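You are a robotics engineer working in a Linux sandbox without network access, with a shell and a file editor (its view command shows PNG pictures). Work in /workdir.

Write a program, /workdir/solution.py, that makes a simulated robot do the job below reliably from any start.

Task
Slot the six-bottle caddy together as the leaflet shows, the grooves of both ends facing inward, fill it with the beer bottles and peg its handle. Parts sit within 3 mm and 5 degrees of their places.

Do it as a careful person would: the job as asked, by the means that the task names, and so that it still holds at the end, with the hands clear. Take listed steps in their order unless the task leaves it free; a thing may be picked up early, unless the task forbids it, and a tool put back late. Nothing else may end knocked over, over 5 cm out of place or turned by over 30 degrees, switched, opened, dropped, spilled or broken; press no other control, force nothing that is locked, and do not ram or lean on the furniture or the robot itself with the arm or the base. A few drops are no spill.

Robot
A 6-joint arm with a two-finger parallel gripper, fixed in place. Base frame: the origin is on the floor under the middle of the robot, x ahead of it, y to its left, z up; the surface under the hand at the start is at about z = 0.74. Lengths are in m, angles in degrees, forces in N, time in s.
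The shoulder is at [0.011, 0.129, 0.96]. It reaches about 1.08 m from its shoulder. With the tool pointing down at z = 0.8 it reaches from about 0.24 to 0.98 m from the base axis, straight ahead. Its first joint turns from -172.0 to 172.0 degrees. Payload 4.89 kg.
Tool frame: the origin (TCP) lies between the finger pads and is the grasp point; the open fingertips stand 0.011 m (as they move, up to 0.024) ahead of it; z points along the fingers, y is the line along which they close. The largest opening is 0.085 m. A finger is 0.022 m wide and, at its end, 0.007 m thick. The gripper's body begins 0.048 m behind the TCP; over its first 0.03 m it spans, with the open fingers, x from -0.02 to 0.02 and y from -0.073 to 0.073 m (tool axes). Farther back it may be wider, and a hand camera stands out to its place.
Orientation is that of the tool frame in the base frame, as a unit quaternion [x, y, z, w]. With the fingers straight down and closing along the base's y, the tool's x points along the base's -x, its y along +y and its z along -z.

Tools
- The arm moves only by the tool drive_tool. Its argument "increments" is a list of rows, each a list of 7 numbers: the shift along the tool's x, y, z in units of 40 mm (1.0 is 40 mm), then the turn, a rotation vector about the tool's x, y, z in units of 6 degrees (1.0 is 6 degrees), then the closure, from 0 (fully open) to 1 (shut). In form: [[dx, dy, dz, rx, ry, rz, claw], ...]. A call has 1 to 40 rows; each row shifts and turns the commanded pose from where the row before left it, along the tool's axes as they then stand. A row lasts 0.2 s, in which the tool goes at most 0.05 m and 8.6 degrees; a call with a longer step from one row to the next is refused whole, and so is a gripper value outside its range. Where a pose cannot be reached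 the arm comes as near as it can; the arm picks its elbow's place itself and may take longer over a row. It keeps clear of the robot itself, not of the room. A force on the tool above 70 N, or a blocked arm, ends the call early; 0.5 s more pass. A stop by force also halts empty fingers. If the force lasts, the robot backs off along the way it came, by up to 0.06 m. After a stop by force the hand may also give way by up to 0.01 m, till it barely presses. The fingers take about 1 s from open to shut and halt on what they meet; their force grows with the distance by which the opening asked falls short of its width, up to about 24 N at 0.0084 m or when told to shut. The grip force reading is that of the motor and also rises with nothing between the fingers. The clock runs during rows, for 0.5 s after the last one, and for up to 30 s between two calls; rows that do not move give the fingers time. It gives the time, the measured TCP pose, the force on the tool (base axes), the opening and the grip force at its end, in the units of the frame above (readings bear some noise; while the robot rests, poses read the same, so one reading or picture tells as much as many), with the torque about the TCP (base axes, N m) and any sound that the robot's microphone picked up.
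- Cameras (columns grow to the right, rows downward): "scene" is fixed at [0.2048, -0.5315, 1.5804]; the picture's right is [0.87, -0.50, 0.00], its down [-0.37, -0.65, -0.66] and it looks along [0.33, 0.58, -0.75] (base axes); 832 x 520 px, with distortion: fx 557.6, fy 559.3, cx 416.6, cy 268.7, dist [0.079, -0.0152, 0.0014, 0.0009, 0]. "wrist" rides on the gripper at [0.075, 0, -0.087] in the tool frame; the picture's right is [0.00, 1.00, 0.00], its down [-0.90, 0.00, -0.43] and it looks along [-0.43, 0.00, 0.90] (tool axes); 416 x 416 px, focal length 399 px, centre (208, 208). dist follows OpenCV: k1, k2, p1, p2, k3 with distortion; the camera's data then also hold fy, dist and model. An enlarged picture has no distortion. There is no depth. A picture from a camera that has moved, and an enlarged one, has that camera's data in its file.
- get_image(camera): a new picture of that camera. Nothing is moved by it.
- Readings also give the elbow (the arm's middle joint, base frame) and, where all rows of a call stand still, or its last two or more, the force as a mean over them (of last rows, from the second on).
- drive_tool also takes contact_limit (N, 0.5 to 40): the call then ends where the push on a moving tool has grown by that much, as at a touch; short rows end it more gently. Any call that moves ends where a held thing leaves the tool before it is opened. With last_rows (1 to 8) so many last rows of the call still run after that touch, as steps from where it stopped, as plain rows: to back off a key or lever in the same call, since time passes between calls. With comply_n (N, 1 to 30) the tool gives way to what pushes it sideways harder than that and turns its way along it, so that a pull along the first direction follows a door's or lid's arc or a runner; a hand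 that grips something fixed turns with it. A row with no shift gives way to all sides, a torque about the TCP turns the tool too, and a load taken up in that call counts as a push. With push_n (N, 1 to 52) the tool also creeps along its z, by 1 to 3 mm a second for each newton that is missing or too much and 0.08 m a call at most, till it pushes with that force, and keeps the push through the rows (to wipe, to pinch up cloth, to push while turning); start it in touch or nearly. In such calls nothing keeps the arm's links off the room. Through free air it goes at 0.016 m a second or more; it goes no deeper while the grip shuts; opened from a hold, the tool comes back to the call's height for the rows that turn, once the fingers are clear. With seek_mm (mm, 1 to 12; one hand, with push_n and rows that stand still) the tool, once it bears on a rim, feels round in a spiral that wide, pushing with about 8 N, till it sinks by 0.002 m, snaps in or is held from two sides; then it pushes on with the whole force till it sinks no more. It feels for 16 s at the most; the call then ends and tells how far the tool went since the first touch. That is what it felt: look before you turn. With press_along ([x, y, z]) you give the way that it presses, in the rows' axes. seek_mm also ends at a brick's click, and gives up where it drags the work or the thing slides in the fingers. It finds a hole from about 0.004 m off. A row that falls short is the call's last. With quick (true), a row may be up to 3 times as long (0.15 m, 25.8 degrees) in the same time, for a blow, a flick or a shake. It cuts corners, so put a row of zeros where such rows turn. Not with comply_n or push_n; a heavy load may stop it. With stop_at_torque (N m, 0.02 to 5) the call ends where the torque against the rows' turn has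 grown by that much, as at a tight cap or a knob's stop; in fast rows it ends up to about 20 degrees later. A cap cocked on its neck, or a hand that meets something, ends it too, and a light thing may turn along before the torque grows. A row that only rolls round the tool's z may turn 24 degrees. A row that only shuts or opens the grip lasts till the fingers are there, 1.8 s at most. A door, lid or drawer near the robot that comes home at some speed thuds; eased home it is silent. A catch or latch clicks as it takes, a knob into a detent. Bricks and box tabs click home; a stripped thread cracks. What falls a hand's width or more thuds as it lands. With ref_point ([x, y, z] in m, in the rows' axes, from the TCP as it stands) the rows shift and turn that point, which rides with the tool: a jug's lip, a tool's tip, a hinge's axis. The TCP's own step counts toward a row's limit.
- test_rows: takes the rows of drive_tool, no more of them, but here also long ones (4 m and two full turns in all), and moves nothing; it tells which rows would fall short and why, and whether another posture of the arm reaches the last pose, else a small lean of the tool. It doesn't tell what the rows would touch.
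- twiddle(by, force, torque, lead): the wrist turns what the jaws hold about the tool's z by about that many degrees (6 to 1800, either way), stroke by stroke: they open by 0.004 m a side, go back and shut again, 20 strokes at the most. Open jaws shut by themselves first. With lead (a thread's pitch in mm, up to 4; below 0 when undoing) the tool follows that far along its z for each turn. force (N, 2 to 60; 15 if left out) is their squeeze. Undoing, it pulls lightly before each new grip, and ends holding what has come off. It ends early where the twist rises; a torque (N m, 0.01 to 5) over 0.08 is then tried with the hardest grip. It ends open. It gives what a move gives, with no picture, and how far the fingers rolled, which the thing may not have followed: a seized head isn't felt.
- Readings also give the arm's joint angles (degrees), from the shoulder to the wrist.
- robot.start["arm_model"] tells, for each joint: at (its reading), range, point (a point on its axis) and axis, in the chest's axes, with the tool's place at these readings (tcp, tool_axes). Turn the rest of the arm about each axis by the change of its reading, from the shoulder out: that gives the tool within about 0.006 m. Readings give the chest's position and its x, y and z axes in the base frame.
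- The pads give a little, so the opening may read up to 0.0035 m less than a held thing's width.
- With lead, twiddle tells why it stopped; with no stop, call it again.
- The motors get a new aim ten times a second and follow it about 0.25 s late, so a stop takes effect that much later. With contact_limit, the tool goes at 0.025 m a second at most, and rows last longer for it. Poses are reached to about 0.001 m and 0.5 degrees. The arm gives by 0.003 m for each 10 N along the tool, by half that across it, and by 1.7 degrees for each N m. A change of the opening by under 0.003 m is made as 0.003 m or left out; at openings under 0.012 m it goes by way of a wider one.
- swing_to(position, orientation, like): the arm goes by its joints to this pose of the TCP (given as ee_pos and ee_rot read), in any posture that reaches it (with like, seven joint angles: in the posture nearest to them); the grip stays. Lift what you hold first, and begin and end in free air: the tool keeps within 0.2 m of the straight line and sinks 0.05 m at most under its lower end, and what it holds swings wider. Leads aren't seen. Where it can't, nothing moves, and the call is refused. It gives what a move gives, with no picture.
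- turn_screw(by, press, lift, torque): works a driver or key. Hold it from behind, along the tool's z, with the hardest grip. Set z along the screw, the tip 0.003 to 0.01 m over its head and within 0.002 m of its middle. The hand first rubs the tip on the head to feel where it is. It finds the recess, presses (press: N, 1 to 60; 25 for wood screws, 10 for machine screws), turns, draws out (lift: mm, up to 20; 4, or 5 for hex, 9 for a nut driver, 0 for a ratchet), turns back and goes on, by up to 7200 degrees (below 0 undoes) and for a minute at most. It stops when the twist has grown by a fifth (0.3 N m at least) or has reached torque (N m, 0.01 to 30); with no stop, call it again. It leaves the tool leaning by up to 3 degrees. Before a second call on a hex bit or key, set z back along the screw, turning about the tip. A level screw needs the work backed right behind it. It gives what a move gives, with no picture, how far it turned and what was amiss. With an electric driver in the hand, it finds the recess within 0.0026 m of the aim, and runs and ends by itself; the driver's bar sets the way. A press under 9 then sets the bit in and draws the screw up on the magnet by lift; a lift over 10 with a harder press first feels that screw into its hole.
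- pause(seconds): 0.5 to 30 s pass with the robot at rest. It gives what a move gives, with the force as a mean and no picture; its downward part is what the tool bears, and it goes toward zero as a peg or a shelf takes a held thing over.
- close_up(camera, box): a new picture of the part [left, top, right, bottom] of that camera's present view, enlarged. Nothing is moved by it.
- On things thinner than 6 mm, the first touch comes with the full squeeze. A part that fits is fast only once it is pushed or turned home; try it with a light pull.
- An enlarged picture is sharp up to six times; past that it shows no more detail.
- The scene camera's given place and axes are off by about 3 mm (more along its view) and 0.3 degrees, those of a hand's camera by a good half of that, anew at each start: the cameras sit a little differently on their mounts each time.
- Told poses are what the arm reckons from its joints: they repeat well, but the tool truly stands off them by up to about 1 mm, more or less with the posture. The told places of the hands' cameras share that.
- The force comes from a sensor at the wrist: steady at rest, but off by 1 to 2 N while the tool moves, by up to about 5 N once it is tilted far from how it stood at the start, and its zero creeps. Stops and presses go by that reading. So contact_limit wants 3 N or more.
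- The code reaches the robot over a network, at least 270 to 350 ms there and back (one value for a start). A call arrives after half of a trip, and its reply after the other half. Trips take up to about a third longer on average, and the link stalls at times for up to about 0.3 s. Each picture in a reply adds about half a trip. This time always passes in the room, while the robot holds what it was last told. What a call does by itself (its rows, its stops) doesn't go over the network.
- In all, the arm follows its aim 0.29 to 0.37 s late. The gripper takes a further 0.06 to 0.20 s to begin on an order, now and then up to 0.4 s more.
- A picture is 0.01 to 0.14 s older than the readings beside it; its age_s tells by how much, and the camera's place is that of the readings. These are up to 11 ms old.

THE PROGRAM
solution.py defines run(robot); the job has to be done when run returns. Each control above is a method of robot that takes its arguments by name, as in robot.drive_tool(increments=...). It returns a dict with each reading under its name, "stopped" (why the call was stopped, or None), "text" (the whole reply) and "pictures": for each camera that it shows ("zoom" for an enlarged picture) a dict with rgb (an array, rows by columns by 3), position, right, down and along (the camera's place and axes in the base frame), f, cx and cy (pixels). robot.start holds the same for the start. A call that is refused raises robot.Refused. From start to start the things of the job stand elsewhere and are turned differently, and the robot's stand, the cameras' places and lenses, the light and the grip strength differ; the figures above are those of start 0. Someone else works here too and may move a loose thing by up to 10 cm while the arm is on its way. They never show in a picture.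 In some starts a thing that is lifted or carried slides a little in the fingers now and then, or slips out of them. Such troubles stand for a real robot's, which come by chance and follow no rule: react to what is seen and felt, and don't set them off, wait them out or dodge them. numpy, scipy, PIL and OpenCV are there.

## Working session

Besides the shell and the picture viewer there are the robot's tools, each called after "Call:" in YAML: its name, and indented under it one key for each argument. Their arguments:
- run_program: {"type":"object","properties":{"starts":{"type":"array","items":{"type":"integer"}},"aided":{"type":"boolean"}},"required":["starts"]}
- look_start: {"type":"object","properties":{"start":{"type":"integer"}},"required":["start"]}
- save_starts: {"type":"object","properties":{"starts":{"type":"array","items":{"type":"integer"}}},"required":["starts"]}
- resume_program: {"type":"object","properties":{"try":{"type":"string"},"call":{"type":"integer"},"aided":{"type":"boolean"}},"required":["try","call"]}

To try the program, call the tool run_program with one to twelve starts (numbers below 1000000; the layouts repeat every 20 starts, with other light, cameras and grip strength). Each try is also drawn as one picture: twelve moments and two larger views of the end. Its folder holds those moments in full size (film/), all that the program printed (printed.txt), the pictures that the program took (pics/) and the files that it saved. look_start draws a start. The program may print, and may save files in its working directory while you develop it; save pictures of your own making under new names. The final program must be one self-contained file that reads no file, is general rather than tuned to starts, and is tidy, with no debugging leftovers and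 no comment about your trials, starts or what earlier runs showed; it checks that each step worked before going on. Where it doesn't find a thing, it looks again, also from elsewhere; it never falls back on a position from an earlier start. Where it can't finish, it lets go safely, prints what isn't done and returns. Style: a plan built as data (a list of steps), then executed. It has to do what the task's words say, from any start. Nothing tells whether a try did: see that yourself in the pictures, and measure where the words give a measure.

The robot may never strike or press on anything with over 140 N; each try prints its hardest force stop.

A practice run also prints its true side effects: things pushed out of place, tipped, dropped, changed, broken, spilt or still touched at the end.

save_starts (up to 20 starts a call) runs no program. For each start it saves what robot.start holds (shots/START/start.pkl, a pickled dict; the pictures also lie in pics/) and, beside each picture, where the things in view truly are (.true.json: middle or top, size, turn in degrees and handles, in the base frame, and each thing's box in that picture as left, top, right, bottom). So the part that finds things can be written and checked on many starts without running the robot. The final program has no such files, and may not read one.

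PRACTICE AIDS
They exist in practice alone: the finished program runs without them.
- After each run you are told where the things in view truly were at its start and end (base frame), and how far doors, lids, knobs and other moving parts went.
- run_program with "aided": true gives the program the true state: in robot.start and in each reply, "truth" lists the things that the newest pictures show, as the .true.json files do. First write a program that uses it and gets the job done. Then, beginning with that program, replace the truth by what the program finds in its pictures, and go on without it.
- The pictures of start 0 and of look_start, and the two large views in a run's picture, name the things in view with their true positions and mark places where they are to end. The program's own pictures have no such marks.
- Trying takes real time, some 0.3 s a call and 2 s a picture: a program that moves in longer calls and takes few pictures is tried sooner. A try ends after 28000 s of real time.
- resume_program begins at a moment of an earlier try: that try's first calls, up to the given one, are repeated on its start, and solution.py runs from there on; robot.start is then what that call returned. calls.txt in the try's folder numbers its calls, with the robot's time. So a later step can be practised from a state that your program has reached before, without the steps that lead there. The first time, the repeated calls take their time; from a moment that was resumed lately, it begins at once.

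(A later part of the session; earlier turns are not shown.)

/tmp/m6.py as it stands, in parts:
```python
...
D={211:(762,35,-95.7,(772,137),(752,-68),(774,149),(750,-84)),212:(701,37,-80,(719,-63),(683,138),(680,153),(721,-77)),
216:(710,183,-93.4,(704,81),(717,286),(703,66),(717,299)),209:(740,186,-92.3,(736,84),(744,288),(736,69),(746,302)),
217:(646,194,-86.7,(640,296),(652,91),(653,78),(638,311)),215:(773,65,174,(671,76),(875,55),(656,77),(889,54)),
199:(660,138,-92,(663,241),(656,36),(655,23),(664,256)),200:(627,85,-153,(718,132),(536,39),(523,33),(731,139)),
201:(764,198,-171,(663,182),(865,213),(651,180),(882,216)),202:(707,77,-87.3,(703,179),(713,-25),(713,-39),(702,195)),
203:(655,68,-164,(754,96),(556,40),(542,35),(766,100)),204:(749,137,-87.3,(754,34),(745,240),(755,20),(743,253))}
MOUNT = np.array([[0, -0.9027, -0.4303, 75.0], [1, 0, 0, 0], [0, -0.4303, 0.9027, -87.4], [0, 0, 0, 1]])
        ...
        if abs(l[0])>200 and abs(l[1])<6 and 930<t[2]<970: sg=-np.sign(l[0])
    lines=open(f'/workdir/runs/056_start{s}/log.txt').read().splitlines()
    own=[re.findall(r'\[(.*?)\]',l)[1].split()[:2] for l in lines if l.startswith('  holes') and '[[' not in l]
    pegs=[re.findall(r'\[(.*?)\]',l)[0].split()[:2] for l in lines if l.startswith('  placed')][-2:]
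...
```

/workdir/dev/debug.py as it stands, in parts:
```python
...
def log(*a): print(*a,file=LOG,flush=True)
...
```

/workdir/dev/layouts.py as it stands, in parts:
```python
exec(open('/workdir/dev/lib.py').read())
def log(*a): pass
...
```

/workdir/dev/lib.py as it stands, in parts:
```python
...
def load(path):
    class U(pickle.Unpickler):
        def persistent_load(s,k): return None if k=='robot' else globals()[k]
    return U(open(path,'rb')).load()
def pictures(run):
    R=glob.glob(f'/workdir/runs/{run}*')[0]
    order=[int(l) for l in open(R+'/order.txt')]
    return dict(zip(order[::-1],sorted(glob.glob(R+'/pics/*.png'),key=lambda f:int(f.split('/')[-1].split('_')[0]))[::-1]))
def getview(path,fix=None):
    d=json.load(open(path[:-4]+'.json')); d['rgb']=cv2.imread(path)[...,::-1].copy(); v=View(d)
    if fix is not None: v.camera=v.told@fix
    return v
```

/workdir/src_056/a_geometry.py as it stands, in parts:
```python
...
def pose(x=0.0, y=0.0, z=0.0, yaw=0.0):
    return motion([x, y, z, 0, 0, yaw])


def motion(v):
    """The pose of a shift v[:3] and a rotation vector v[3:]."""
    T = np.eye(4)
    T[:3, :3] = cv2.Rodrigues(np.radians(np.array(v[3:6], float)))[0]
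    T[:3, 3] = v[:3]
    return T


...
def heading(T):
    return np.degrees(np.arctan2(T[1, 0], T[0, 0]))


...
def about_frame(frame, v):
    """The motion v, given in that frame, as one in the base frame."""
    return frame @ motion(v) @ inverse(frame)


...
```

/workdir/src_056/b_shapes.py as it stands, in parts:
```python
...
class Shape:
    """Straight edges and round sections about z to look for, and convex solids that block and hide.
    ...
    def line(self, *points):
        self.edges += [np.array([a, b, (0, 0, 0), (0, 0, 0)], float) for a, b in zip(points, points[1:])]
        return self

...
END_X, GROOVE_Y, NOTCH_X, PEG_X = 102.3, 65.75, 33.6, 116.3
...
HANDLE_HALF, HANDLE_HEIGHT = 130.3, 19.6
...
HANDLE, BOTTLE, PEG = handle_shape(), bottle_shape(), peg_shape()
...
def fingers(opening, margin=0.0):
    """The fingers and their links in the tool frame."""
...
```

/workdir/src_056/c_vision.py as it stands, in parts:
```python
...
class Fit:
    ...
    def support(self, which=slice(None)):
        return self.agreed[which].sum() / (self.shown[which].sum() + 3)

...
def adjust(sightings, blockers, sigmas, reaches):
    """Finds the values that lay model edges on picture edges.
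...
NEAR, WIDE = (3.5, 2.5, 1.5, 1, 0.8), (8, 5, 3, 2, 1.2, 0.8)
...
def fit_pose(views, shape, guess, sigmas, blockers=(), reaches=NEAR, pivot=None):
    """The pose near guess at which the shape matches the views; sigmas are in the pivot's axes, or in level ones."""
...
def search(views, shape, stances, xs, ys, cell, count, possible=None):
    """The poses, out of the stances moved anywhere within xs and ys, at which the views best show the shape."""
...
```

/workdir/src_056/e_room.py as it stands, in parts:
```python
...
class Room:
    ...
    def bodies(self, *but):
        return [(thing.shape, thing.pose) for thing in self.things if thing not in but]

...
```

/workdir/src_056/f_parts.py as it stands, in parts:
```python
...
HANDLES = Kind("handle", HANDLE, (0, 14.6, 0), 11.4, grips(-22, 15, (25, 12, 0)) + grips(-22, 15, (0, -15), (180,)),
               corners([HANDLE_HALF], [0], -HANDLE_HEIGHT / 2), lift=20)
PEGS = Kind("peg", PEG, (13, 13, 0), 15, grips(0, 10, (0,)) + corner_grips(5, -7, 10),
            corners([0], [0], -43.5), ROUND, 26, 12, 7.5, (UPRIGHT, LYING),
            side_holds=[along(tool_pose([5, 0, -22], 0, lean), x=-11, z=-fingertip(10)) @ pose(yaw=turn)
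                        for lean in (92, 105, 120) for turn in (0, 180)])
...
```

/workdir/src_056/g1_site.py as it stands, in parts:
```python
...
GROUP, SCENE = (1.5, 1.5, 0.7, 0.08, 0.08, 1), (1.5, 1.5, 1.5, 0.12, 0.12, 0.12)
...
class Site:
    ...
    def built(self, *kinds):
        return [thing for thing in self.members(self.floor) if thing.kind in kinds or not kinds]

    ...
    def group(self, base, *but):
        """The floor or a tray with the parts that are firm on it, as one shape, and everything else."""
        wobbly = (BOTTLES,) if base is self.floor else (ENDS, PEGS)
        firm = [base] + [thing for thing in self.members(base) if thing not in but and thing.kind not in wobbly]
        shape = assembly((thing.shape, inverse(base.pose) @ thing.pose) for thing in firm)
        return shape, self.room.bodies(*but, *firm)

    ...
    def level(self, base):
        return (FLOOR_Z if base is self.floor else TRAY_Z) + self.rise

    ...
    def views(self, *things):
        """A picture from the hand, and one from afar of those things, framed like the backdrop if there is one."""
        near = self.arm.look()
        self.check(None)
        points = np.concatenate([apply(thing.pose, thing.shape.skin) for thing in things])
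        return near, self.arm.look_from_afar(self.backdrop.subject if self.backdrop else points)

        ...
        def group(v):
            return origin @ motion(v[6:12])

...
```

View /workdir/view/p201.png

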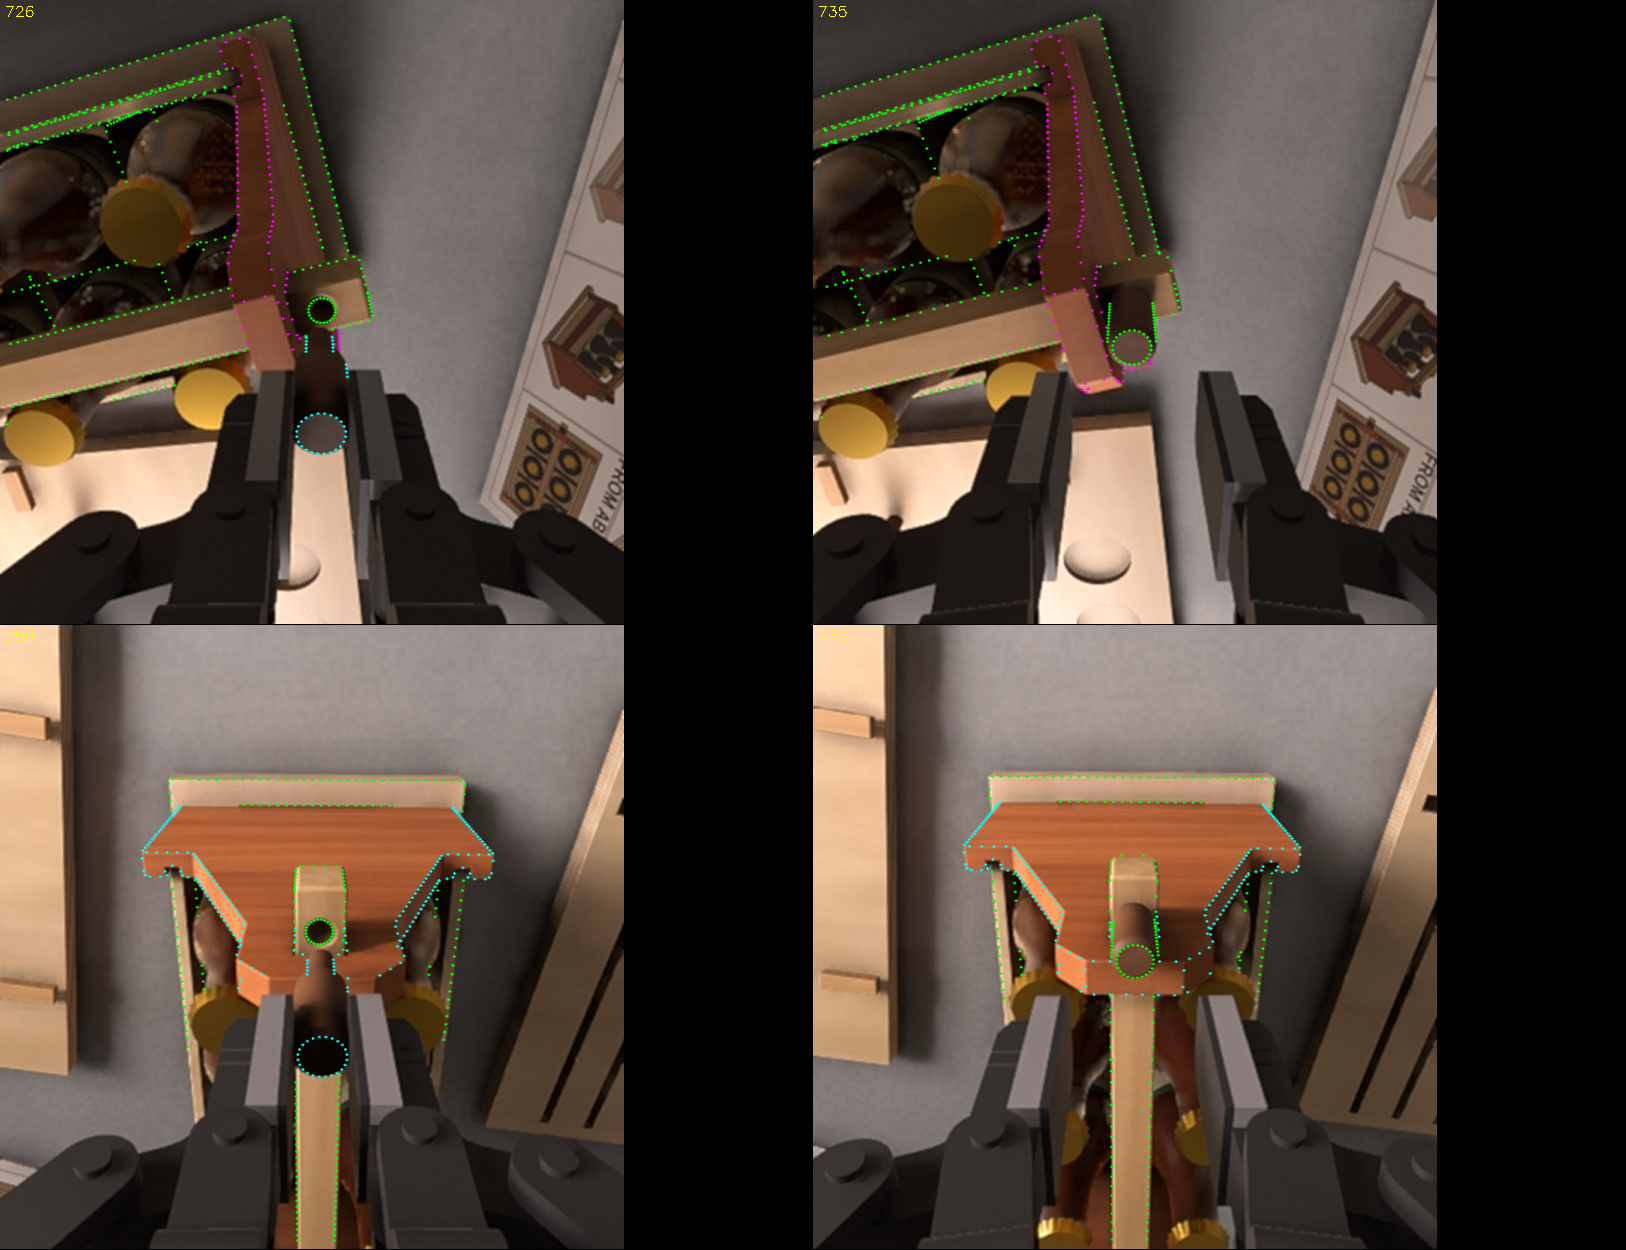

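```bash
cd /workdir; cat dev/lib.py | head -40; cat src/d_arm.py
```

```text
import glob,pickle,sys,time,json
exec(''.join(open(f).read() for f in sorted(glob.glob('/workdir/src/[a-h]*.py'))))
np.set_printoptions(precision=2,suppress=True,linewidth=170)
def toolpose(r):
    T=np.eye(4); T[:3,:3]=Rotation.from_quat(r['ee_rot']).as_matrix(); T[:3,3]=np.array(r['ee_pos'])*1000; return T
def draw(view,bodies,k=2,blockers=()):
    im=cv2.resize(view.rgb,None,fx=k,fy=k,interpolation=cv2.INTER_CUBIC)
    for shape,T in bodies:
        px=visible_edges(view,shape,T,list(blockers))[1]
        for p in px: cv2.circle(im,(int((p[0]*k-.5)*16),int((p[1]*k-.5)*16)),12,(0,255,0),-1,cv2.LINE_AA,4)
    return im
def write(n,im): cv2.imwrite('/workdir/view/'+n+'.png',np.ascontiguousarray(im[...,::-1]))
def grid(ims,c):
    ims=list(ims)
    while len(ims)%c: ims.append(np.zeros_like(ims[0]))
    return np.vstack([np.hstack(ims[i:i+c]) for i in range(0,len(ims),c)])
def _setstate(s,d): s.__dict__.update(d); s.tone=cv2.GaussianBlur(np.sqrt(s.rgb.astype(np.float32)+8),(0,0),0.7); s.layers=[s.tone]; s.unexplained=np.ones(s.rgb.shape[:2],np.float32)
View.__setstate__=_setstate
def load(path):
    class U(pickle.Unpickler):
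        def persistent_load(s,k): return None if k=='robot' else globals()[k]
    return U(open(path,'rb')).load()
def pictures(run):
    R=glob.glob(f'/workdir/runs/{run}*')[0]
    order=[int(l) for l in open(R+'/order.txt')]
    return dict(zip(order[::-1],sorted(glob.glob(R+'/pics/*.png'),key=lambda f:int(f.split('/')[-1].split('_')[0]))[::-1]))
def getview(path,fix=None):
    d=json.load(open(path[:-4]+'.json')); d['rgb']=cv2.imread(path)[...,::-1].copy(); v=View(d)
    if fix is not None: v.camera=v.told@fix
    return v
# ---------------------------------------------------------------- the arm

DOWN = np.diag([-1.0, 1.0, -1.0, 1.0])
MOUNT = np.array([[0, -0.9027, -0.4303, 75.0], [1, 0, 0, 0], [0, -0.4303, 0.9027, -87.4], [0, 0, 0, 1]])
BASE = np.array([60.0, 0.0, 960.0])
UPPER_ARM, FOREARM, WRIST_SIDE, WRIST_STEP, HAND_LENGTH = 425.0, 392.0, 134.0, 99.8, 242.0
LINK_RADIUS, FULL_OPENING, SENSOR_BACK = 55.0, 85.0, 142.0
ROW_UNITS = (40, 40, 40, 6, 6, 6)


def tool_pose(position, yaw=0.0, lean=0.0):
    """Fingers down, closing along the yawed y, the camera at -x; a lean above zero points them away from it."""
    return pose(*position, yaw) @ DOWN @ motion([0, 0, 0, 0, -lean, 0])


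def wrist_axes(position, pointing):
    """The wrist's place from the base, the axis of the shoulder and that of the middle wrist joint."""
    wrist = position - HAND_LENGTH * pointing - BASE
    swing = np.arctan2(wrist[1], wrist[0]) - np.arcsin(min(1.0, WRIST_SIDE / np.hypot(*wrist[:2])))
    across = np.array([-np.sin(swing), np.cos(swing), 0])
    return wrist, across, unit(np.cross(pointing, across))


def roll(T):
    """The last joint's angle."""
    middle = wrist_axes(T[:3, 3], T[:3, 2])[2]
    return np.degrees(np.arctan2(middle @ T[:3, 1], -middle @ T[:3, 0]))


def rolled(position, pointing, angle):
    """The tool pose with the last joint at that angle."""
    T, x = pose(*position), -wrist_axes(position, pointing)[2]
    T[:3, :3] = np.column_stack([x, np.cross(pointing, x), pointing])
    return T @ pose(yaw=angle)


def skeleton(T, spare=0):
    """The arm's corners from the shoulder to the hand; None where the pose is out of reach, less a spare margin."""
    wrist, across, middle = wrist_axes(T[:3, 3], T[:3, 2])
    tip, ahead = wrist - WRIST_STEP * middle, np.cross(across, UP)
    span = np.hypot(tip @ ahead, tip[2])
    if not 218 + 2 * spare < span < 812 - spare or tip @ ahead < 78 + 2 * spare or abs(roll(T)) > 171 - spare / 2 \
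            or abs(across @ T[:3, 2]) > 0.92 - spare / 300:
        return None
    bend = np.arccos((UPPER_ARM ** 2 + span ** 2 - FOREARM ** 2) / (2 * UPPER_ARM * span))
    rise = np.arctan2(tip[2], tip @ ahead) + bend
    elbow, side = UPPER_ARM * (np.cos(rise) * ahead + np.sin(rise) * UP), WRIST_SIDE * across
    return BASE + np.array([side, elbow + side, elbow, tip - side, tip, wrist, wrist + 60 * T[:3, 2]])


def handy(T):
    """Whether a pose stays within reach when it is corrected a little."""
    return skeleton(T, 6) is not None


def robot_bodies(T, opening):
    """The whole robot as it hides things from a camera that stands apart."""
    links, corners = Shape(), skeleton(T)
    if corners is not None:
        ball = unit(np.array([way for way in product((-1, 0, 1), repeat=3) if any(way)]))
        for a, b, radius, cap in zip(corners, corners[1:], (60, 60, 48, 48, 46, 44), (0, 25, 0, 30, 25, 25)):
            hull = ConvexHull(np.concatenate([a + cap * unit(a - b) + radius * ball, b + radius * ball]))
            links.solids.append(np.unique(hull.equations.round(6), axis=0))
    return [(fingers(round(opening), 2.0), T), (PALM, T), (links, np.eye(4))]


def between(A, B, step=40.0, turn=7.0):
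    """Evenly spaced poses after A up to B."""
    change = vector(inverse(A) @ B)
    count = max(1, int(np.ceil(max(np.linalg.norm(change[:3]) / step, np.linalg.norm(change[3:]) / turn))))
    return [A @ motion(change * k / count) for k in range(1, count + 1)]


def arc(A, B):
    """Poses after A up to B that swing round the base and keep the last joint within its range."""
    def state(T):
        out = T[:3, 3] - BASE
        return np.r_[np.hypot(*out[:2]), np.arctan2(out[1], out[0]), out[2], roll(T), T[:3, 2]]

    a, b = state(A), state(B)
    count = int(np.linalg.norm((b - a) / [30, 30 / a[0], 30, 6, 0.1, 0.1, 0.1])) + 1
    states = (a + (b - a) * k / count for k in range(1, count))
    return [rolled(BASE + [s[0] * np.cos(s[1]), s[0] * np.sin(s[1]), s[2]], unit(s[4:]), s[3]) for s in states] + [B]


class Arm:
    """Moves the tool and takes pictures; poses are in the frame in which the hand camera is placed."""

    def __init__(self, robot):
        self.robot, self.reply = robot, {}
        self.pose, self.offset = np.eye(4), np.zeros(3)
        self.hand_fix, self.scene_fix = np.eye(4), np.eye(4)
        self.asked = FULL_OPENING
        self.scene = robot.start["pictures"]["scene"]
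        self.note(robot.start)
        self.hand_view(robot.start["pictures"]["wrist"], 1.0)

    def note(self, reply):
        self.pose = self.pose.copy()
        if list(reply["ee_rot"]) != list(self.reply.get("ee_rot", ())):
            self.pose[:3, :3] = Rotation.from_quat(reply["ee_rot"]).as_matrix()
        self.pose[:3, 3] = np.array(reply["ee_pos"]) * 1000 + self.offset
        self.force = np.array(reply["contact_force"])
        self.torque = reply["wrist_torque"] + np.cross(self.pose[:3, 2] * SENSOR_BACK / 1000, self.force)
        self.width, self.reply = reply["width"] * 1000, reply

    def drive(self, path, **options):
        """Runs the tool through the poses of path, one row each; tells why it stopped early, if it did."""
        claw = float(np.clip(1 - self.asked / FULL_OPENING, 0, 1))
        for k in range(0, len(path), 38):
            poses = [self.pose, *between(self.pose, path[k], 45, 8.2), *path[k + 1:k + 38]]
            rows = [[*map(float, vector(inverse(a) @ b) / ROW_UNITS), claw] for a, b in zip(poses, poses[1:])]
            self.note(self.robot.drive_tool(increments=rows, **options))
            if self.reply["stopped"]:
                break
        return self.reply["stopped"]

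    def move(self, target, step=10.0, **options):
        return self.drive(between(self.pose, target, step, step / 4), **options)

    def shift(self, offset, step=10.0, **options):
        return self.move(shifted(self.pose, offset), step, **options)

    def pads(self):
        """The level frame between the pads, about whose y a held part can turn."""
        return levelled(along(self.pose, z=14))

    def grip(self, opening):
        self.asked = opening
        self.drive([self.pose])

    def hand_view(self, picture, gain=0.2):
        view = View(picture)
        view.camera, view.tool = view.told @ self.hand_fix, view.told @ inverse(MOUNT)
        view.blockers = [(fingers(round(self.width), 2.0), view.tool)]
        self.offset += gain * (view.tool[:3, 3] - np.array(self.reply["ee_pos"]) * 1000 - self.offset)
        self.pose = view.tool
        return view

    def zoom(self, camera, pixels, size, least):
        """An enlarged picture of the box round the pixels, in a picture of that size."""
        low, high = pixels.min(0), pixels.max(0)
        sides = np.clip((high - low) * 1.1, least, size).astype(int)
        corner = np.clip((low + high - sides) / 2, 0, size - sides).astype(int)
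        box = [*map(int, corner), *map(int, corner + sides)]
        return self.robot.close_up(camera=camera, box=box)["pictures"]["zoom"]

    def look(self, points=None, least=110):
        """A picture from the hand camera, enlarged round the points if there are any."""
        if points is None:
            return self.hand_view(self.robot.get_image(camera="wrist")["pictures"]["wrist"])
        local = apply(inverse(self.pose @ MOUNT @ self.hand_fix), points)
        pixels = np.clip(208 + 399.2 * local[:, :2] / np.maximum(local[:, 2:], 1), 0, 416)
        return self.hand_view(self.zoom("wrist", pixels, np.array([416, 416]), least))

    def look_from_afar(self, points):
        """An enlarged picture of the points from the scene camera."""
        whole = View(self.scene)
        whole.camera = self.scene_fix @ whole.told
        view = View(self.zoom("scene", whole.project(points), whole.size, 80))
        view.camera, view.blockers = self.scene_fix @ view.told, robot_bodies(self.pose, self.width)
        view.subject = points
        return view
```

```bash
cd /workdir; cat > /tmp/m7.py <<'E'
exec(open('/workdir/dev/lib.py').read())
import re
src=open('/tmp/m6.py').read(); D=eval(src[src.index('D=')+2:src.index('MOUNT')])
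for s,(x,y,a,*P) in D.items():
    j,_=load(f'/workdir/runs/056_start{s}/state22.pkl'); j0,_=load(f'/workdir/runs/056_start{s}/state20.pkl'); j1,_=load(f'/workdir/runs/056_start{s}/state21.pkl')
    F=j.floor.pose; ax=F[:2,0]
    a=np.radians(a); u=np.array([np.cos(a),np.sin(a)]); u*=np.sign(u@ax)
    L=(np.array(P)-[x,y])@u; E=L-np.sign(L)*[102.3,102.3,116.3,116.3]
    hx=[(inverse(k.floor.pose)@k.built(HANDLES)[0].pose)[0,3] for k in (j0,j1,j)]
    pegs=sorted((inverse(F)@p.pose)[0,3] for p in j.built(PEGS))
    lines=open(f'/workdir/runs/056_start{s}/log.txt').read().splitlines()
    moves=[]
    for i,l in enumerate(lines):
        if l.startswith('  advance') and "'contact_limit': 12" in lines[i-1]:
            k=max(m for m in range(i) if lines[m].startswith('  align'))
            ps=[np.array(re.search(r'\[(.*?)\]',q)[1].split(),float) for q in lines[k-1:i+2] if q.startswith('   d')]
            moves.append(((np.array(ps)-ps[0])[1:,:2]@ax).round(1))
    print(s,'true pegs (near,far)',E[2:][np.argsort(L[2:])].round(1),'mean %.1f'%E[2:].mean(),'| own handle',np.round(hx,1),'own pegs',np.round(np.array(pegs)-[-116.3,116.3],1),'| hand',*moves)
E
python3 /tmp/m7.py
```

```text
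211 true pegs (near,far) [-3.3 -1.7] mean -2.5 | own handle [-0.3  0.5  0.4] own pegs [-0.1  0.2] | hand [-0.2  0.1  0.1  0.1] [ 0.2 -0.2 -1.1 -0.9]
212 true pegs (near,far) [-1.6 -0.6] mean -1.1 | own handle [0.4 0.1 0.2] own pegs [-0.3 -0.5] | hand [0.1 0.3 0.9 0.9] [ 0.4  0.1 -0.2 -0.3]
216 true pegs (near,far) [-0.9 -0.1] mean -0.5 | own handle [-1.  -0.2 -0.5] own pegs [-0.2 -0.1] | hand [-0.2  0.1  0.   0.1] [ 0.1  0.2 -0.2 -0.2]
209 true pegs (near,far) [-0.8 -0.2] mean -0.5 | own handle [-0.9  0.5 -0.3] own pegs [0.2 0.1] | hand [0.2 0.  0.1 0.1] [ 0.1 -0.1  0.2  0. ]
217 true pegs (near,far) [0.1 1. ] mean 0.5 | own handle [-0.1  0.2 -0.8] own pegs [-0.3 -0.1] | hand [0.2 0.3 0.4 0.4] [0.3 0.3 0.1 0.1]
215 true pegs (near,far) [-1.3  0.2] mean -0.5 | own handle [-0.8 -0.4 -0.4] own pegs [-0.3  0.2] | hand [1.  1.3 0.6 0.6] [-0.   0.1  0.2  0.2]
199 true pegs (near,far) [1.2 1.8] mean 1.5 | own handle [-0.2  1.3  0.9] own pegs [0.7 1.2] | hand [ 0.1  0.1  0.2 -0.2] [-0.3 -0.1 -0.6  0.5]
200 true pegs (near,far) [0.  0.9] mean 0.5 | own handle [-0.4 -0.2 -0.8] own pegs [-0.3  0.3] | hand [0.1 0.2 0.5 0.5] [0.1 0.  0.6 0. ]
201 true pegs (near,far) [1.9 3.1] mean 2.5 | own handle [0.5 0.9 1.2] own pegs [2.8 1.2] | hand [0.  0.  0.2 0.2] [ 0.  -0.1  1.2  0.1]
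202 true pegs (near,far) [0.1 1.8] mean 1.0 | own handle [0.4 1.6 1.1] own pegs [1.4 2. ] | hand [0.3 0.  0.4 0.5] [-0.1  0.2 -0.3 -0.3]
203 true pegs (near,far) [-1.4 -0.8] mean -1.1 | own handle [-0.8 -0.4 -0.5] own pegs [-0.  -0.8] | hand [0.  0.1 0.  0. ] [ 0.  -0.1 -0.2 -0.2]
204 true pegs (near,far) [-0.9 -0.1] mean -0.5 | own handle [-0.3  0.9  0.4] own pegs [0.2 0.4] | hand [ 0.   0.1 -0.  -0. ] [ 0.  -0.1 -0.3 -0.1]
```

View /workdir/view/p211.png

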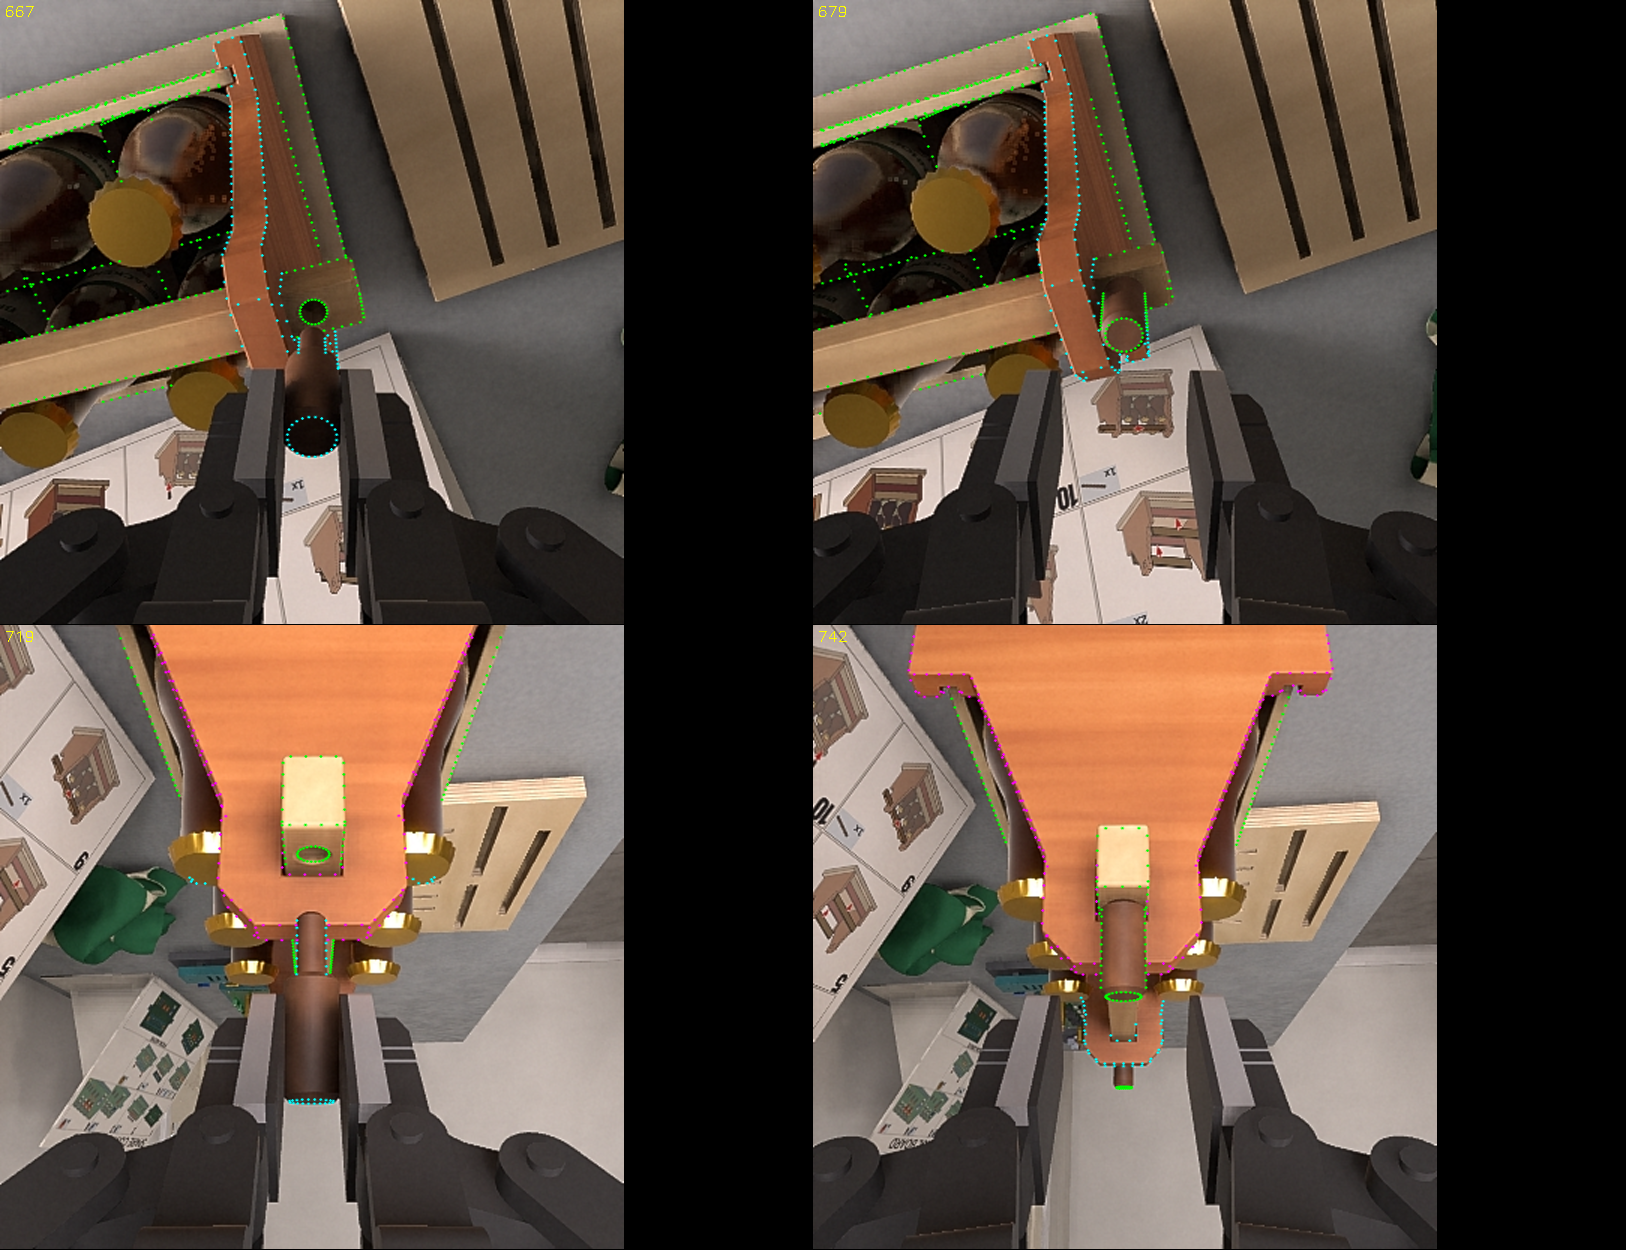

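```bash
cd /workdir; python3 - <<'E'
import json,glob
f=sorted(glob.glob('shots/*/pics/*scene*.true.json'))[0]
d=json.load(open(f))
for t in (d if isinstance(d,list) else d.get('things',d)):
    if any(k in str(t.get('name')) for k in ('handle','peg','floor','base','end')): print(t)
E
sed -n 1,200p src/c_vision.py
```

```text
{'name': 'caddy floor', 'centre': [0.628, 0.085, 0.749], 'size': [0.246, 0.17, 0.018], 'yaw': -153.0, 'tilt': 0, 'foot_top_z': [0.74, 0.758], 'box': [378, 215, 515, 334]}
{'name': 'caddy end', 'centre': [0.632, 0.508, 0.854], 'size': [0.012, 0.158, 0.218], 'yaw': -90.0, 'tilt': 0, 'foot_top_z': [0.745, 0.963], 'box': [321, 72, 387, 164]}
{'name': 'handle peg', 'centre': [0.591, -0.368, 0.762], 'size': [0.013, 0.013, 0.044], 'yaw': 30.0, 'tilt': 0, 'foot_top_z': [0.74, 0.783], 'box': [586, 462, 600, 481]}
{'name': 'caddy end', 'centre': [0.632, -0.336, 0.854], 'size': [0.012, 0.158, 0.218], 'yaw': 90.0, 'tilt': 0, 'foot_top_z': [0.745, 0.963], 'box': [554, 361, 659, 471]}
# ---------------------------------------------------------------- pictures

class View:
    """One picture with the pose that the robot tells for its camera."""

    def __init__(self, picture):
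        self.rgb = np.asarray(picture["rgb"])
        self.f, self.centre = picture["f"], np.array([picture["cx"], picture["cy"]])
        axes = np.column_stack([picture[k] for k in ("right", "down", "along")])
        self.told = np.eye(4)
        self.told[:3, :3] = Rotation.from_matrix(axes).as_matrix()
        self.told[:3, 3] = np.array(picture["position"]) * 1000
        self.camera, self.tool, self.subject, self.blockers = self.told, None, None, []
        self.size = np.array(self.rgb.shape[1::-1])
        self.tone = cv2.GaussianBlur(np.sqrt(self.rgb.astype(np.float32) + 8), (0, 0), 0.7)
        self.layers, self.unexplained = [self.tone], np.ones(self.rgb.shape[:2], np.float32)

    def since(self, earlier):
        """This view without the edges that an earlier picture of the same place has too."""
        view = copy(self)
        view.layers = [self.tone] + ([self.tone - earlier.tone] if earlier else [])
        return view

    def less(self, bodies):
        """This view without the edges of those bodies."""
        view = copy(self)
        view.unexplained = self.unexplained.copy()
        for k, (shape, T) in enumerate(bodies):
            if shape.edges:
                _, pixels, _, scales, *_ = visible_edges(self, shape, T, bodies[:k] + bodies[k + 1:], 2)
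                for pixel, scale in zip(pixels.astype(int), scales):
                    cv2.circle(view.unexplained, pixel, round(1.5 + 1.2 / scale), 0, cv2.FILLED)
        return view

    def pixels(self, local):
        return self.centre + self.f * local[..., :2] / np.maximum(local[..., 2:], 1.0)

    def project(self, points):
        return self.pixels(apply(inverse(self.camera), points))

    def inside(self, pixels, margin=4):
        """Which of the pixels are in the picture and not left out of it."""
        columns, rows = np.moveaxis(np.clip(pixels, 0, self.size - 1).astype(int), -1, 0)
        within = np.all((pixels > margin) & (pixels < self.size - margin), axis=-1)
        return within & (self.unexplained[rows, columns] > 0)

    def sample(self, pixels, image=None):
        """The picture's values on a 2-d grid of pixels."""
        grid = (pixels - 0.5).astype(np.float32)
        return cv2.remap(self.tone if image is None else image, grid[..., 0], grid[..., 1],
                         cv2.INTER_LINEAR, borderMode=cv2.BORDER_REPLICATE)


def hidden(points, eye, bodies, margin):
    """Which points lie behind one of the bodies, (shape, pose) pairs, seen from eye, by more than the margin."""
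    result = np.zeros(len(points), bool)
    for shape, T in bodies:
        inv = inverse(T)
        start, ray = apply(inv, points), apply(inv, eye) - apply(inv, points)
        for planes in shape.solids:
            depth = start @ planes[:, :3].T + planes[:, 3] + margin
            rate = ray @ planes[:, :3].T
            cut = -depth / np.where(np.abs(rate) < 1e-9, 1e-9, rate)
            enter = np.where(rate < 0, cut, 0).max(1)
            leave = np.where(rate >= 0, cut, 1).min(1)
            result |= np.maximum(enter, 0) < np.minimum(leave, 1)
    return result


def visible_edges(view, shape, T, blockers, spacing=5):
    """The edge points that the view shows, with their pixels, pixel normals, mm per pixel, weights and tangents."""
    local = inverse(view.camera) @ T
    scale = max(np.linalg.norm(local[:3, 3]), 150.0) / view.f
    points, tangents, counts = shape.outline(spacing * scale, inverse(local)[:3, 3])
    seen = apply(local, points)
    pixels = view.pixels(seen)
    runs = view.pixels(apply(local, points + tangents)) - pixels
    scales = seen[:, 2] / view.f
    weights = 0.5 / np.sqrt(np.maximum(counts, 3)) / ((0.12 + 3e-4 * seen[:, 2]) ** 2 + (0.35 * scales) ** 2)
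    keep = view.inside(pixels) & (seen[:, 2] > 20) & (np.linalg.norm(runs, axis=1) * scales > 0.25)
    for bodies, margin in (([(shape, T)], 1.1), ([*blockers, *view.blockers], 0.2)):
        keep[keep] = ~hidden(apply(T, points[keep]), view.camera[:3, 3], bodies, margin)
    normals = unit(runs[keep])[:, ::-1] * [-1, 1]
    return points[keep], pixels[keep], normals, scales[keep], weights[keep], tangents[keep]


def find_edges(view, pixels, normals, reach):
    """The offset along each normal of the likeliest picture edge within reach, and its strength."""
    step = max(0.5, reach.max() / 40)
    count = int(np.ceil((reach.max() + 2) / step))
    offsets = np.arange(-count, count + 1) * step
    tangents = np.column_stack([normals[:, 1], -normals[:, 0]])
    line = pixels[:, None] + offsets[None, :, None] * normals[:, None]
    profiles = np.mean([[view.sample(line + s * tangents[:, None], layer) for layer in view.layers]
                        for s in (-3, -1.5, 0, 1.5, 3)], axis=0)
    slope = np.linalg.norm(profiles[:, :, 2:] - profiles[:, :, :-2], axis=3).min(0) / (2 * step)
    left, mid, right = slope[:, :-2], slope[:, 1:-1], slope[:, 2:]
    offsets = offsets[2:-2]
    near = np.exp(-1.5 * (offsets / reach[:, None]) ** 2) * (np.abs(offsets) <= reach[:, None])
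    score = np.where((mid >= left) & (mid > right), np.sqrt(mid) * near, 0)
    rows, best = np.arange(len(pixels)), score.argmax(1)
    a, b, c = left[rows, best], mid[rows, best], right[rows, best]
    fine = np.clip(0.5 * (a - c) / np.minimum(a - 2 * b + c, -1e-6), -0.5, 0.5)
    return offsets[best] + fine * step, np.where(score[rows, best] > 0, b, 0)


@dataclass
class Fit:
    """Fitted values; for each sighting, the edge points in view and those that agree."""
    values: np.ndarray
    shown: np.ndarray
    agreed: np.ndarray
    pose: np.ndarray = None

    def support(self, which=slice(None)):
        return self.agreed[which].sum() / (self.shown[which].sum() + 3)

    def merit(self):
        return self.agreed.sum() * self.support()


def adjust(sightings, blockers, sigmas, reaches):
    """Finds the values that lay model edges on picture edges.

    A sighting is (view, shape, place); place(values) is the shape's pose as that view sees it.
    sigmas tell how far each value may be from zero, reaches how far (mm) each round looks.
    """
    sigmas = np.array(sigmas, float)
    free = np.flatnonzero(sigmas > 0)
    values = np.zeros(len(sigmas))
    for reach in reaches:
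        found = []
        for k, (view, shape, place) in enumerate(sightings):
            others = [*blockers, *((s, at(values)) for v, s, at in sightings if v.rgb is view.rgb and at is not place)]
            points, pixels, normals, scales, weights, _ = visible_edges(view, shape, place(values), others)
            if len(points):
                offsets, strength = find_edges(view, pixels, normals, np.maximum(reach / scales, 1.5))
                goal = (pixels * normals).sum(1) + offsets
                found.append((view, place, points, normals, goal, scales, weights, strength, np.full(len(goal), k)))
        if not found:
            return Fit(values, np.zeros(len(sightings)), np.zeros(len(sightings)))

        def misses(v):
            return np.concatenate([((view.project(apply(place(v), points)) * normals).sum(1) - goal) * scales
                                   for view, place, points, normals, goal, scales, *_ in found])

        scales, weights, strength, owner = (np.concatenate([f[k] for f in found]) for k in (5, 6, 7, 8))
        trust = np.clip((strength - 0.04) / 0.2, 0, 1)
        noise = np.hypot(0.15, 0.35 * scales)
        miss = misses(values)
        slopes = np.column_stack([(misses(values + 0.01 * np.eye(len(values))[k]) - miss) / 0.01 for k in free])
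        change = np.zeros(len(free))
        for width in (1.0, 0.6, 0.4, 0.3, 0.3, 0.3):
            rest = miss + slopes @ change
            weight = weights * trust / (1 + (rest / np.maximum(width * reach, noise)) ** 2) ** 2
            normal = slopes.T @ (slopes * weight[:, None]) + np.diag(sigmas[free] ** -2)
            change = -np.linalg.solve(normal, slopes.T @ (weight * miss) + values[free] / sigmas[free] ** 2)
        values[free] += change
    agree = (np.abs(miss + slopes @ change) < np.hypot(0.5, 0.8 * scales)) * np.clip(2 * trust, 0, 1)
    return Fit(values, *(np.bincount(owner, w, len(sightings)) for w in (np.ones(len(owner)), agree)))


NEAR, WIDE = (3.5, 2.5, 1.5, 1, 0.8), (8, 5, 3, 2, 1.2, 0.8)
FLAT = (6, 6, 0.5, 0, 0, 3)


def fit_pose(views, shape, guess, sigmas, blockers=(), reaches=NEAR, pivot=None):
    """The pose near guess at which the shape matches the views; sigmas are in the pivot's axes, or in level ones."""
    def place(values):
        return about_frame(levelled(guess) if pivot is None else pivot, values) @ guess

    fit = adjust([(view, shape, place) for view in views], blockers, sigmas, reaches)
    fit.pose = place(fit.values)
    return fit


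def evidence(views, shape, T, blockers):
    """The share of the shape's edges that the views show plainly, along that one of its axes that has the least."""
    shown, plain = np.zeros(3), np.zeros(3)
    for view in views:
        points, pixels, normals, scales, _, tangents = visible_edges(view, shape, T, blockers)
        if len(points):
            offsets, strength = find_edges(view, pixels, normals, np.maximum(1.2 / scales, 1.5))
            near = np.abs(offsets * scales) < np.hypot(0.7, scales)
            axes = np.abs(tangents).argmax(1)
            shown += np.bincount(axes, minlength=3)
            plain += np.bincount(axes, near * np.clip((strength - 0.1) / 0.15, 0, 1), 3)
    return (plain / (shown + 1))[shown >= min(np.median(shown), 20)].min()


def edge_directions(layers, blur, mask):
    """How strongly and in which direction edges run that all layers have, as doubled-angle vectors."""
    slopes = np.array([[cv2.Sobel(layer, -1, k, 1 - k, scale=0.125) for k in (0, 1)] for layer in layers])
    (xx, xy), (_, yy) = np.einsum("aijk,bijk->abij", slopes[0], slopes[0])
    energy = (slopes ** 2).sum((1, 4)).min(0)
    weight = mask * energy / (energy + 0.06) / (xx + yy + 1e-6)
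    return cv2.GaussianBlur(np.dstack([(yy - xx) * weight, -2 * xy * weight]), (0, 0), blur)


def apart(shape, poses, distance, count):
```

```bash
cd /workdir; cat > /tmp/m8.py <<'E'
exec(open('/workdir/dev/lib.py').read())
import re
from multiprocessing import Pool
src=open('/tmp/m6.py').read(); D=eval(src[src.index('D=')+2:src.index('MOUNT')])
def one(s):
    x,y,a,*P=D[s]
    j,_=load(f'/workdir/runs/056_start{s}/state20.pkl')
    F=j.floor.pose; ax=F[:2,0]
    a=np.radians(a); u=np.array([np.cos(a),np.sin(a)]); u*=np.sign(u@ax)
    L=(np.array(P)-[x,y])@u; E=L-np.sign(L)*[102.3,102.3,116.3,116.3]
    lines=open(f'/workdir/runs/056_start{s}/log.txt').read().splitlines()
    ns=eval(re.search(r'\[.*?\]',[l for l in lines if l.startswith('  handle')][-1])[0])
    pics=pictures(f'056_start{s}'); views=[]
    for n in ns:
        v=getview(pics[n],j.arm.hand_fix); v.blockers=[(fingers(26,2.0),v.told@inverse(MOUNT))]; views.append(v)
    handle,=j.built(HANDLES); shape,others=j.group(j.floor,handle)
    origin=pose(*F[:2,3],j.level(j.floor),heading(F)); rest=inverse(F)@handle.pose
    def measure(vs):
        S=[]
        for k,v in enumerate(vs):
            g=lambda w,k=k: origin@motion(w[6+6*k:12+6*k])
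            S+=[(v,shape,g),(v,HANDLE,lambda w,g=g: g(w)@about_frame(pose(*rest[:3,3]),w[:6])@rest)]
        fit=adjust(S,others,np.r_[3,0.7,0.3,0.2,0.2,0.3,np.tile(GROUP,len(vs))],NEAR)
        return rest[0,3]+fit.values[0],fit
    r=[measure([v]) for v in views]; m,fit=measure(views)
    return f'{s} true {E[2:].mean():.1f} own {rest[0,3]:.2f} single {np.array([q[0] for q in r])} joint {m:.2f} sup {fit.agreed/(fit.shown+3)} floor {[fit.values[6+6*k].round(1).item() for k in range(3)]}'
for l in Pool(6).map(one,list(D)): print(l)
E
nproc; python3 /tmp/m8.py
```

```text
2
211 true -2.5 own -0.34 single [-0.4   1.26 -0.39] joint -0.36 sup [0.81 0.96 0.89 0.87 0.89 0.84] floor [0.1, 0.5, 0.0]
212 true -1.1 own 0.35 single [0.26 1.04 0.5 ] joint 0.40 sup [0.75 0.63 0.61 0.47 0.72 0.66] floor [0.4, -1.3, 0.1]
216 true -0.5 own -0.99 single [-1.09 -0.18 -1.02] joint -0.86 sup [0.8  0.96 0.86 0.92 0.85 0.82] floor [0.1, 0.4, -0.1]
209 true -0.5 own -0.90 single [-0.98  0.37 -0.87] joint -0.92 sup [0.75 0.66 0.68 0.65 0.73 0.57] floor [0.2, -0.1, -0.1]
217 true 0.5 own -0.11 single [-0.33  0.65 -0.23] joint -0.17 sup [0.85 0.87 0.79 0.89 0.78 0.73] floor [0.2, 0.6, -0.0]
215 true -0.5 own -0.75 single [-0.81 -0.79 -0.51] joint -0.75 sup [0.81 0.8  0.82 0.74 0.86 0.83] floor [-0.2, -0.6, 0.0]
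199 true 1.5 own -0.22 single [-0.5   0.55 -0.34] joint -0.25 sup [0.7  0.94 0.76 0.88 0.75 0.77] floor [0.3, 0.5, -0.1]
200 true 0.5 own -0.36 single [-0.88 -0.42 -0.1 ] joint -0.67 sup [0.89 0.89 0.85 0.95 0.85 0.93] floor [-0.1, 0.0, -0.1]
201 true 2.5 own 0.47 single [0.34 0.07 0.37] joint 0.29 sup [0.8  0.67 0.8  0.77 0.8  0.67] floor [-0.4, -0.5, 0.1]
202 true 1.0 own 0.44 single [0.41 1.49 0.37] joint 0.43 sup [0.84 0.74 0.65 0.55 0.69 0.65] floor [-0.0, -0.2, 0.0]
203 true -1.1 own -0.84 single [-0.84 -0.95 -0.6 ] joint -0.79 sup [0.75 0.91 0.82 0.81 0.74 0.69] floor [-0.8, -0.7, -0.1]
204 true -0.5 own -0.34 single [-0.37  1.09 -0.33] joint -0.36 sup [0.82 0.95 0.67 0.82 0.8  0.91] floor [0.1, 0.1, -0.0]
```

```bash
cd /workdir; grep -h -A8 '"caddy handle"\|"handle"' shots/*/pics/*.true.json | head -30 | cut -c1-300; cat > /tmp/m9.py <<'E'
exec(open('/workdir/dev/lib.py').read())
import re
from multiprocessing import Pool
def one(R):
    j,_=load(f'{R}/state20.pkl')
    lines=open(f'{R}/log.txt').read().splitlines()
    ns=eval(re.search(r'\[.*?\]',[l for l in lines if l.startswith('  handle')][-1])[0])
    pics=pictures(R.split('/')[-1]); views=[]
    for n in ns:
        v=getview(pics[n],j.arm.hand_fix); v.blockers=[(fingers(26,2.0),v.told@inverse(MOUNT))]; views.append(v)
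    handle,=j.built(HANDLES); others=j.room.bodies(handle); out=[]
    for s in (-1,1):
        ring=Shape().ring(4.05,0,s*PEG_X)
        f=fit_pose(views,ring,handle.pose,(1.5,1.5,0,0,0,0),others,(2,1.5,1,.8),handle.pose)
        out+=[f.values[0]*s if f.support()>.5 else np.nan]
    for s in (-1,1):
        tip=Shape().line((s*HANDLE_HALF,-6,-.6),(s*HANDLE_HALF,6,-.6))
        f=fit_pose(views,tip,handle.pose,(1.5,0,0,0,0,0),others,(2,1.5,1,.8),handle.pose)
        out+=[f.values[0]*s if f.support()>.4 else np.nan]
    return out
r=np.array(Pool(2).map(one,sorted(glob.glob('/workdir/runs/05[56]_*'))))
print(r); print('ring',np.nanmean(r[:,:2].mean(1)),np.nanstd(r[:,:2].mean(1)),'tip',np.nanmean(r[:,2:].mean(1)), 'ring-centre offset',np.nanstd((r[:,1]-r[:,0])/2))
E
python3 /tmp/m9.py
```

```text
[[-0.03  0.73  0.23  1.35]
 [ 0.19 -0.05  0.08  0.15]
 [ 0.19  0.68  0.24  1.21]
 [ 0.7   0.25  0.8   0.81]
 [ 0.1   0.42  0.81 -0.82]
 [ 0.93  0.63   nan  0.49]
 [ 0.21  0.06  0.59  0.31]
 [-0.52 -0.19  0.25 -0.06]
 [ 0.83 -0.03  0.7   0.48]
 [-0.21  1.35  0.09   nan]
 [ 0.16  0.99  0.18  1.41]
 [ 0.2   0.01 -0.25  0.77]
 [ 0.08  0.68  0.16  1.56]
 [ 0.51  0.01 -0.59  0.45]
 [ 0.6  -0.2  -0.16 -0.18]
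 [ 0.48  0.04  1.37  0.34]
 [ 0.75  0.02 -0.24  0.47]
 [ 1.34  0.05   nan  0.1 ]
 [ 0.02  1.14  0.19 -0.43]
 [ 1.43  0.02   nan -0.02]
 [ 0.24 -0.18  0.63   nan]
 [ 0.44  0.14  0.7  -0.25]
 [-0.08  1.02  0.09   nan]
 [ 0.82  0.04   nan  0.18]]
ring 0.3541114823536679 0.248267527554772 tip 0.37078654495013613 ring-centre offset 0.38390581651453776
```

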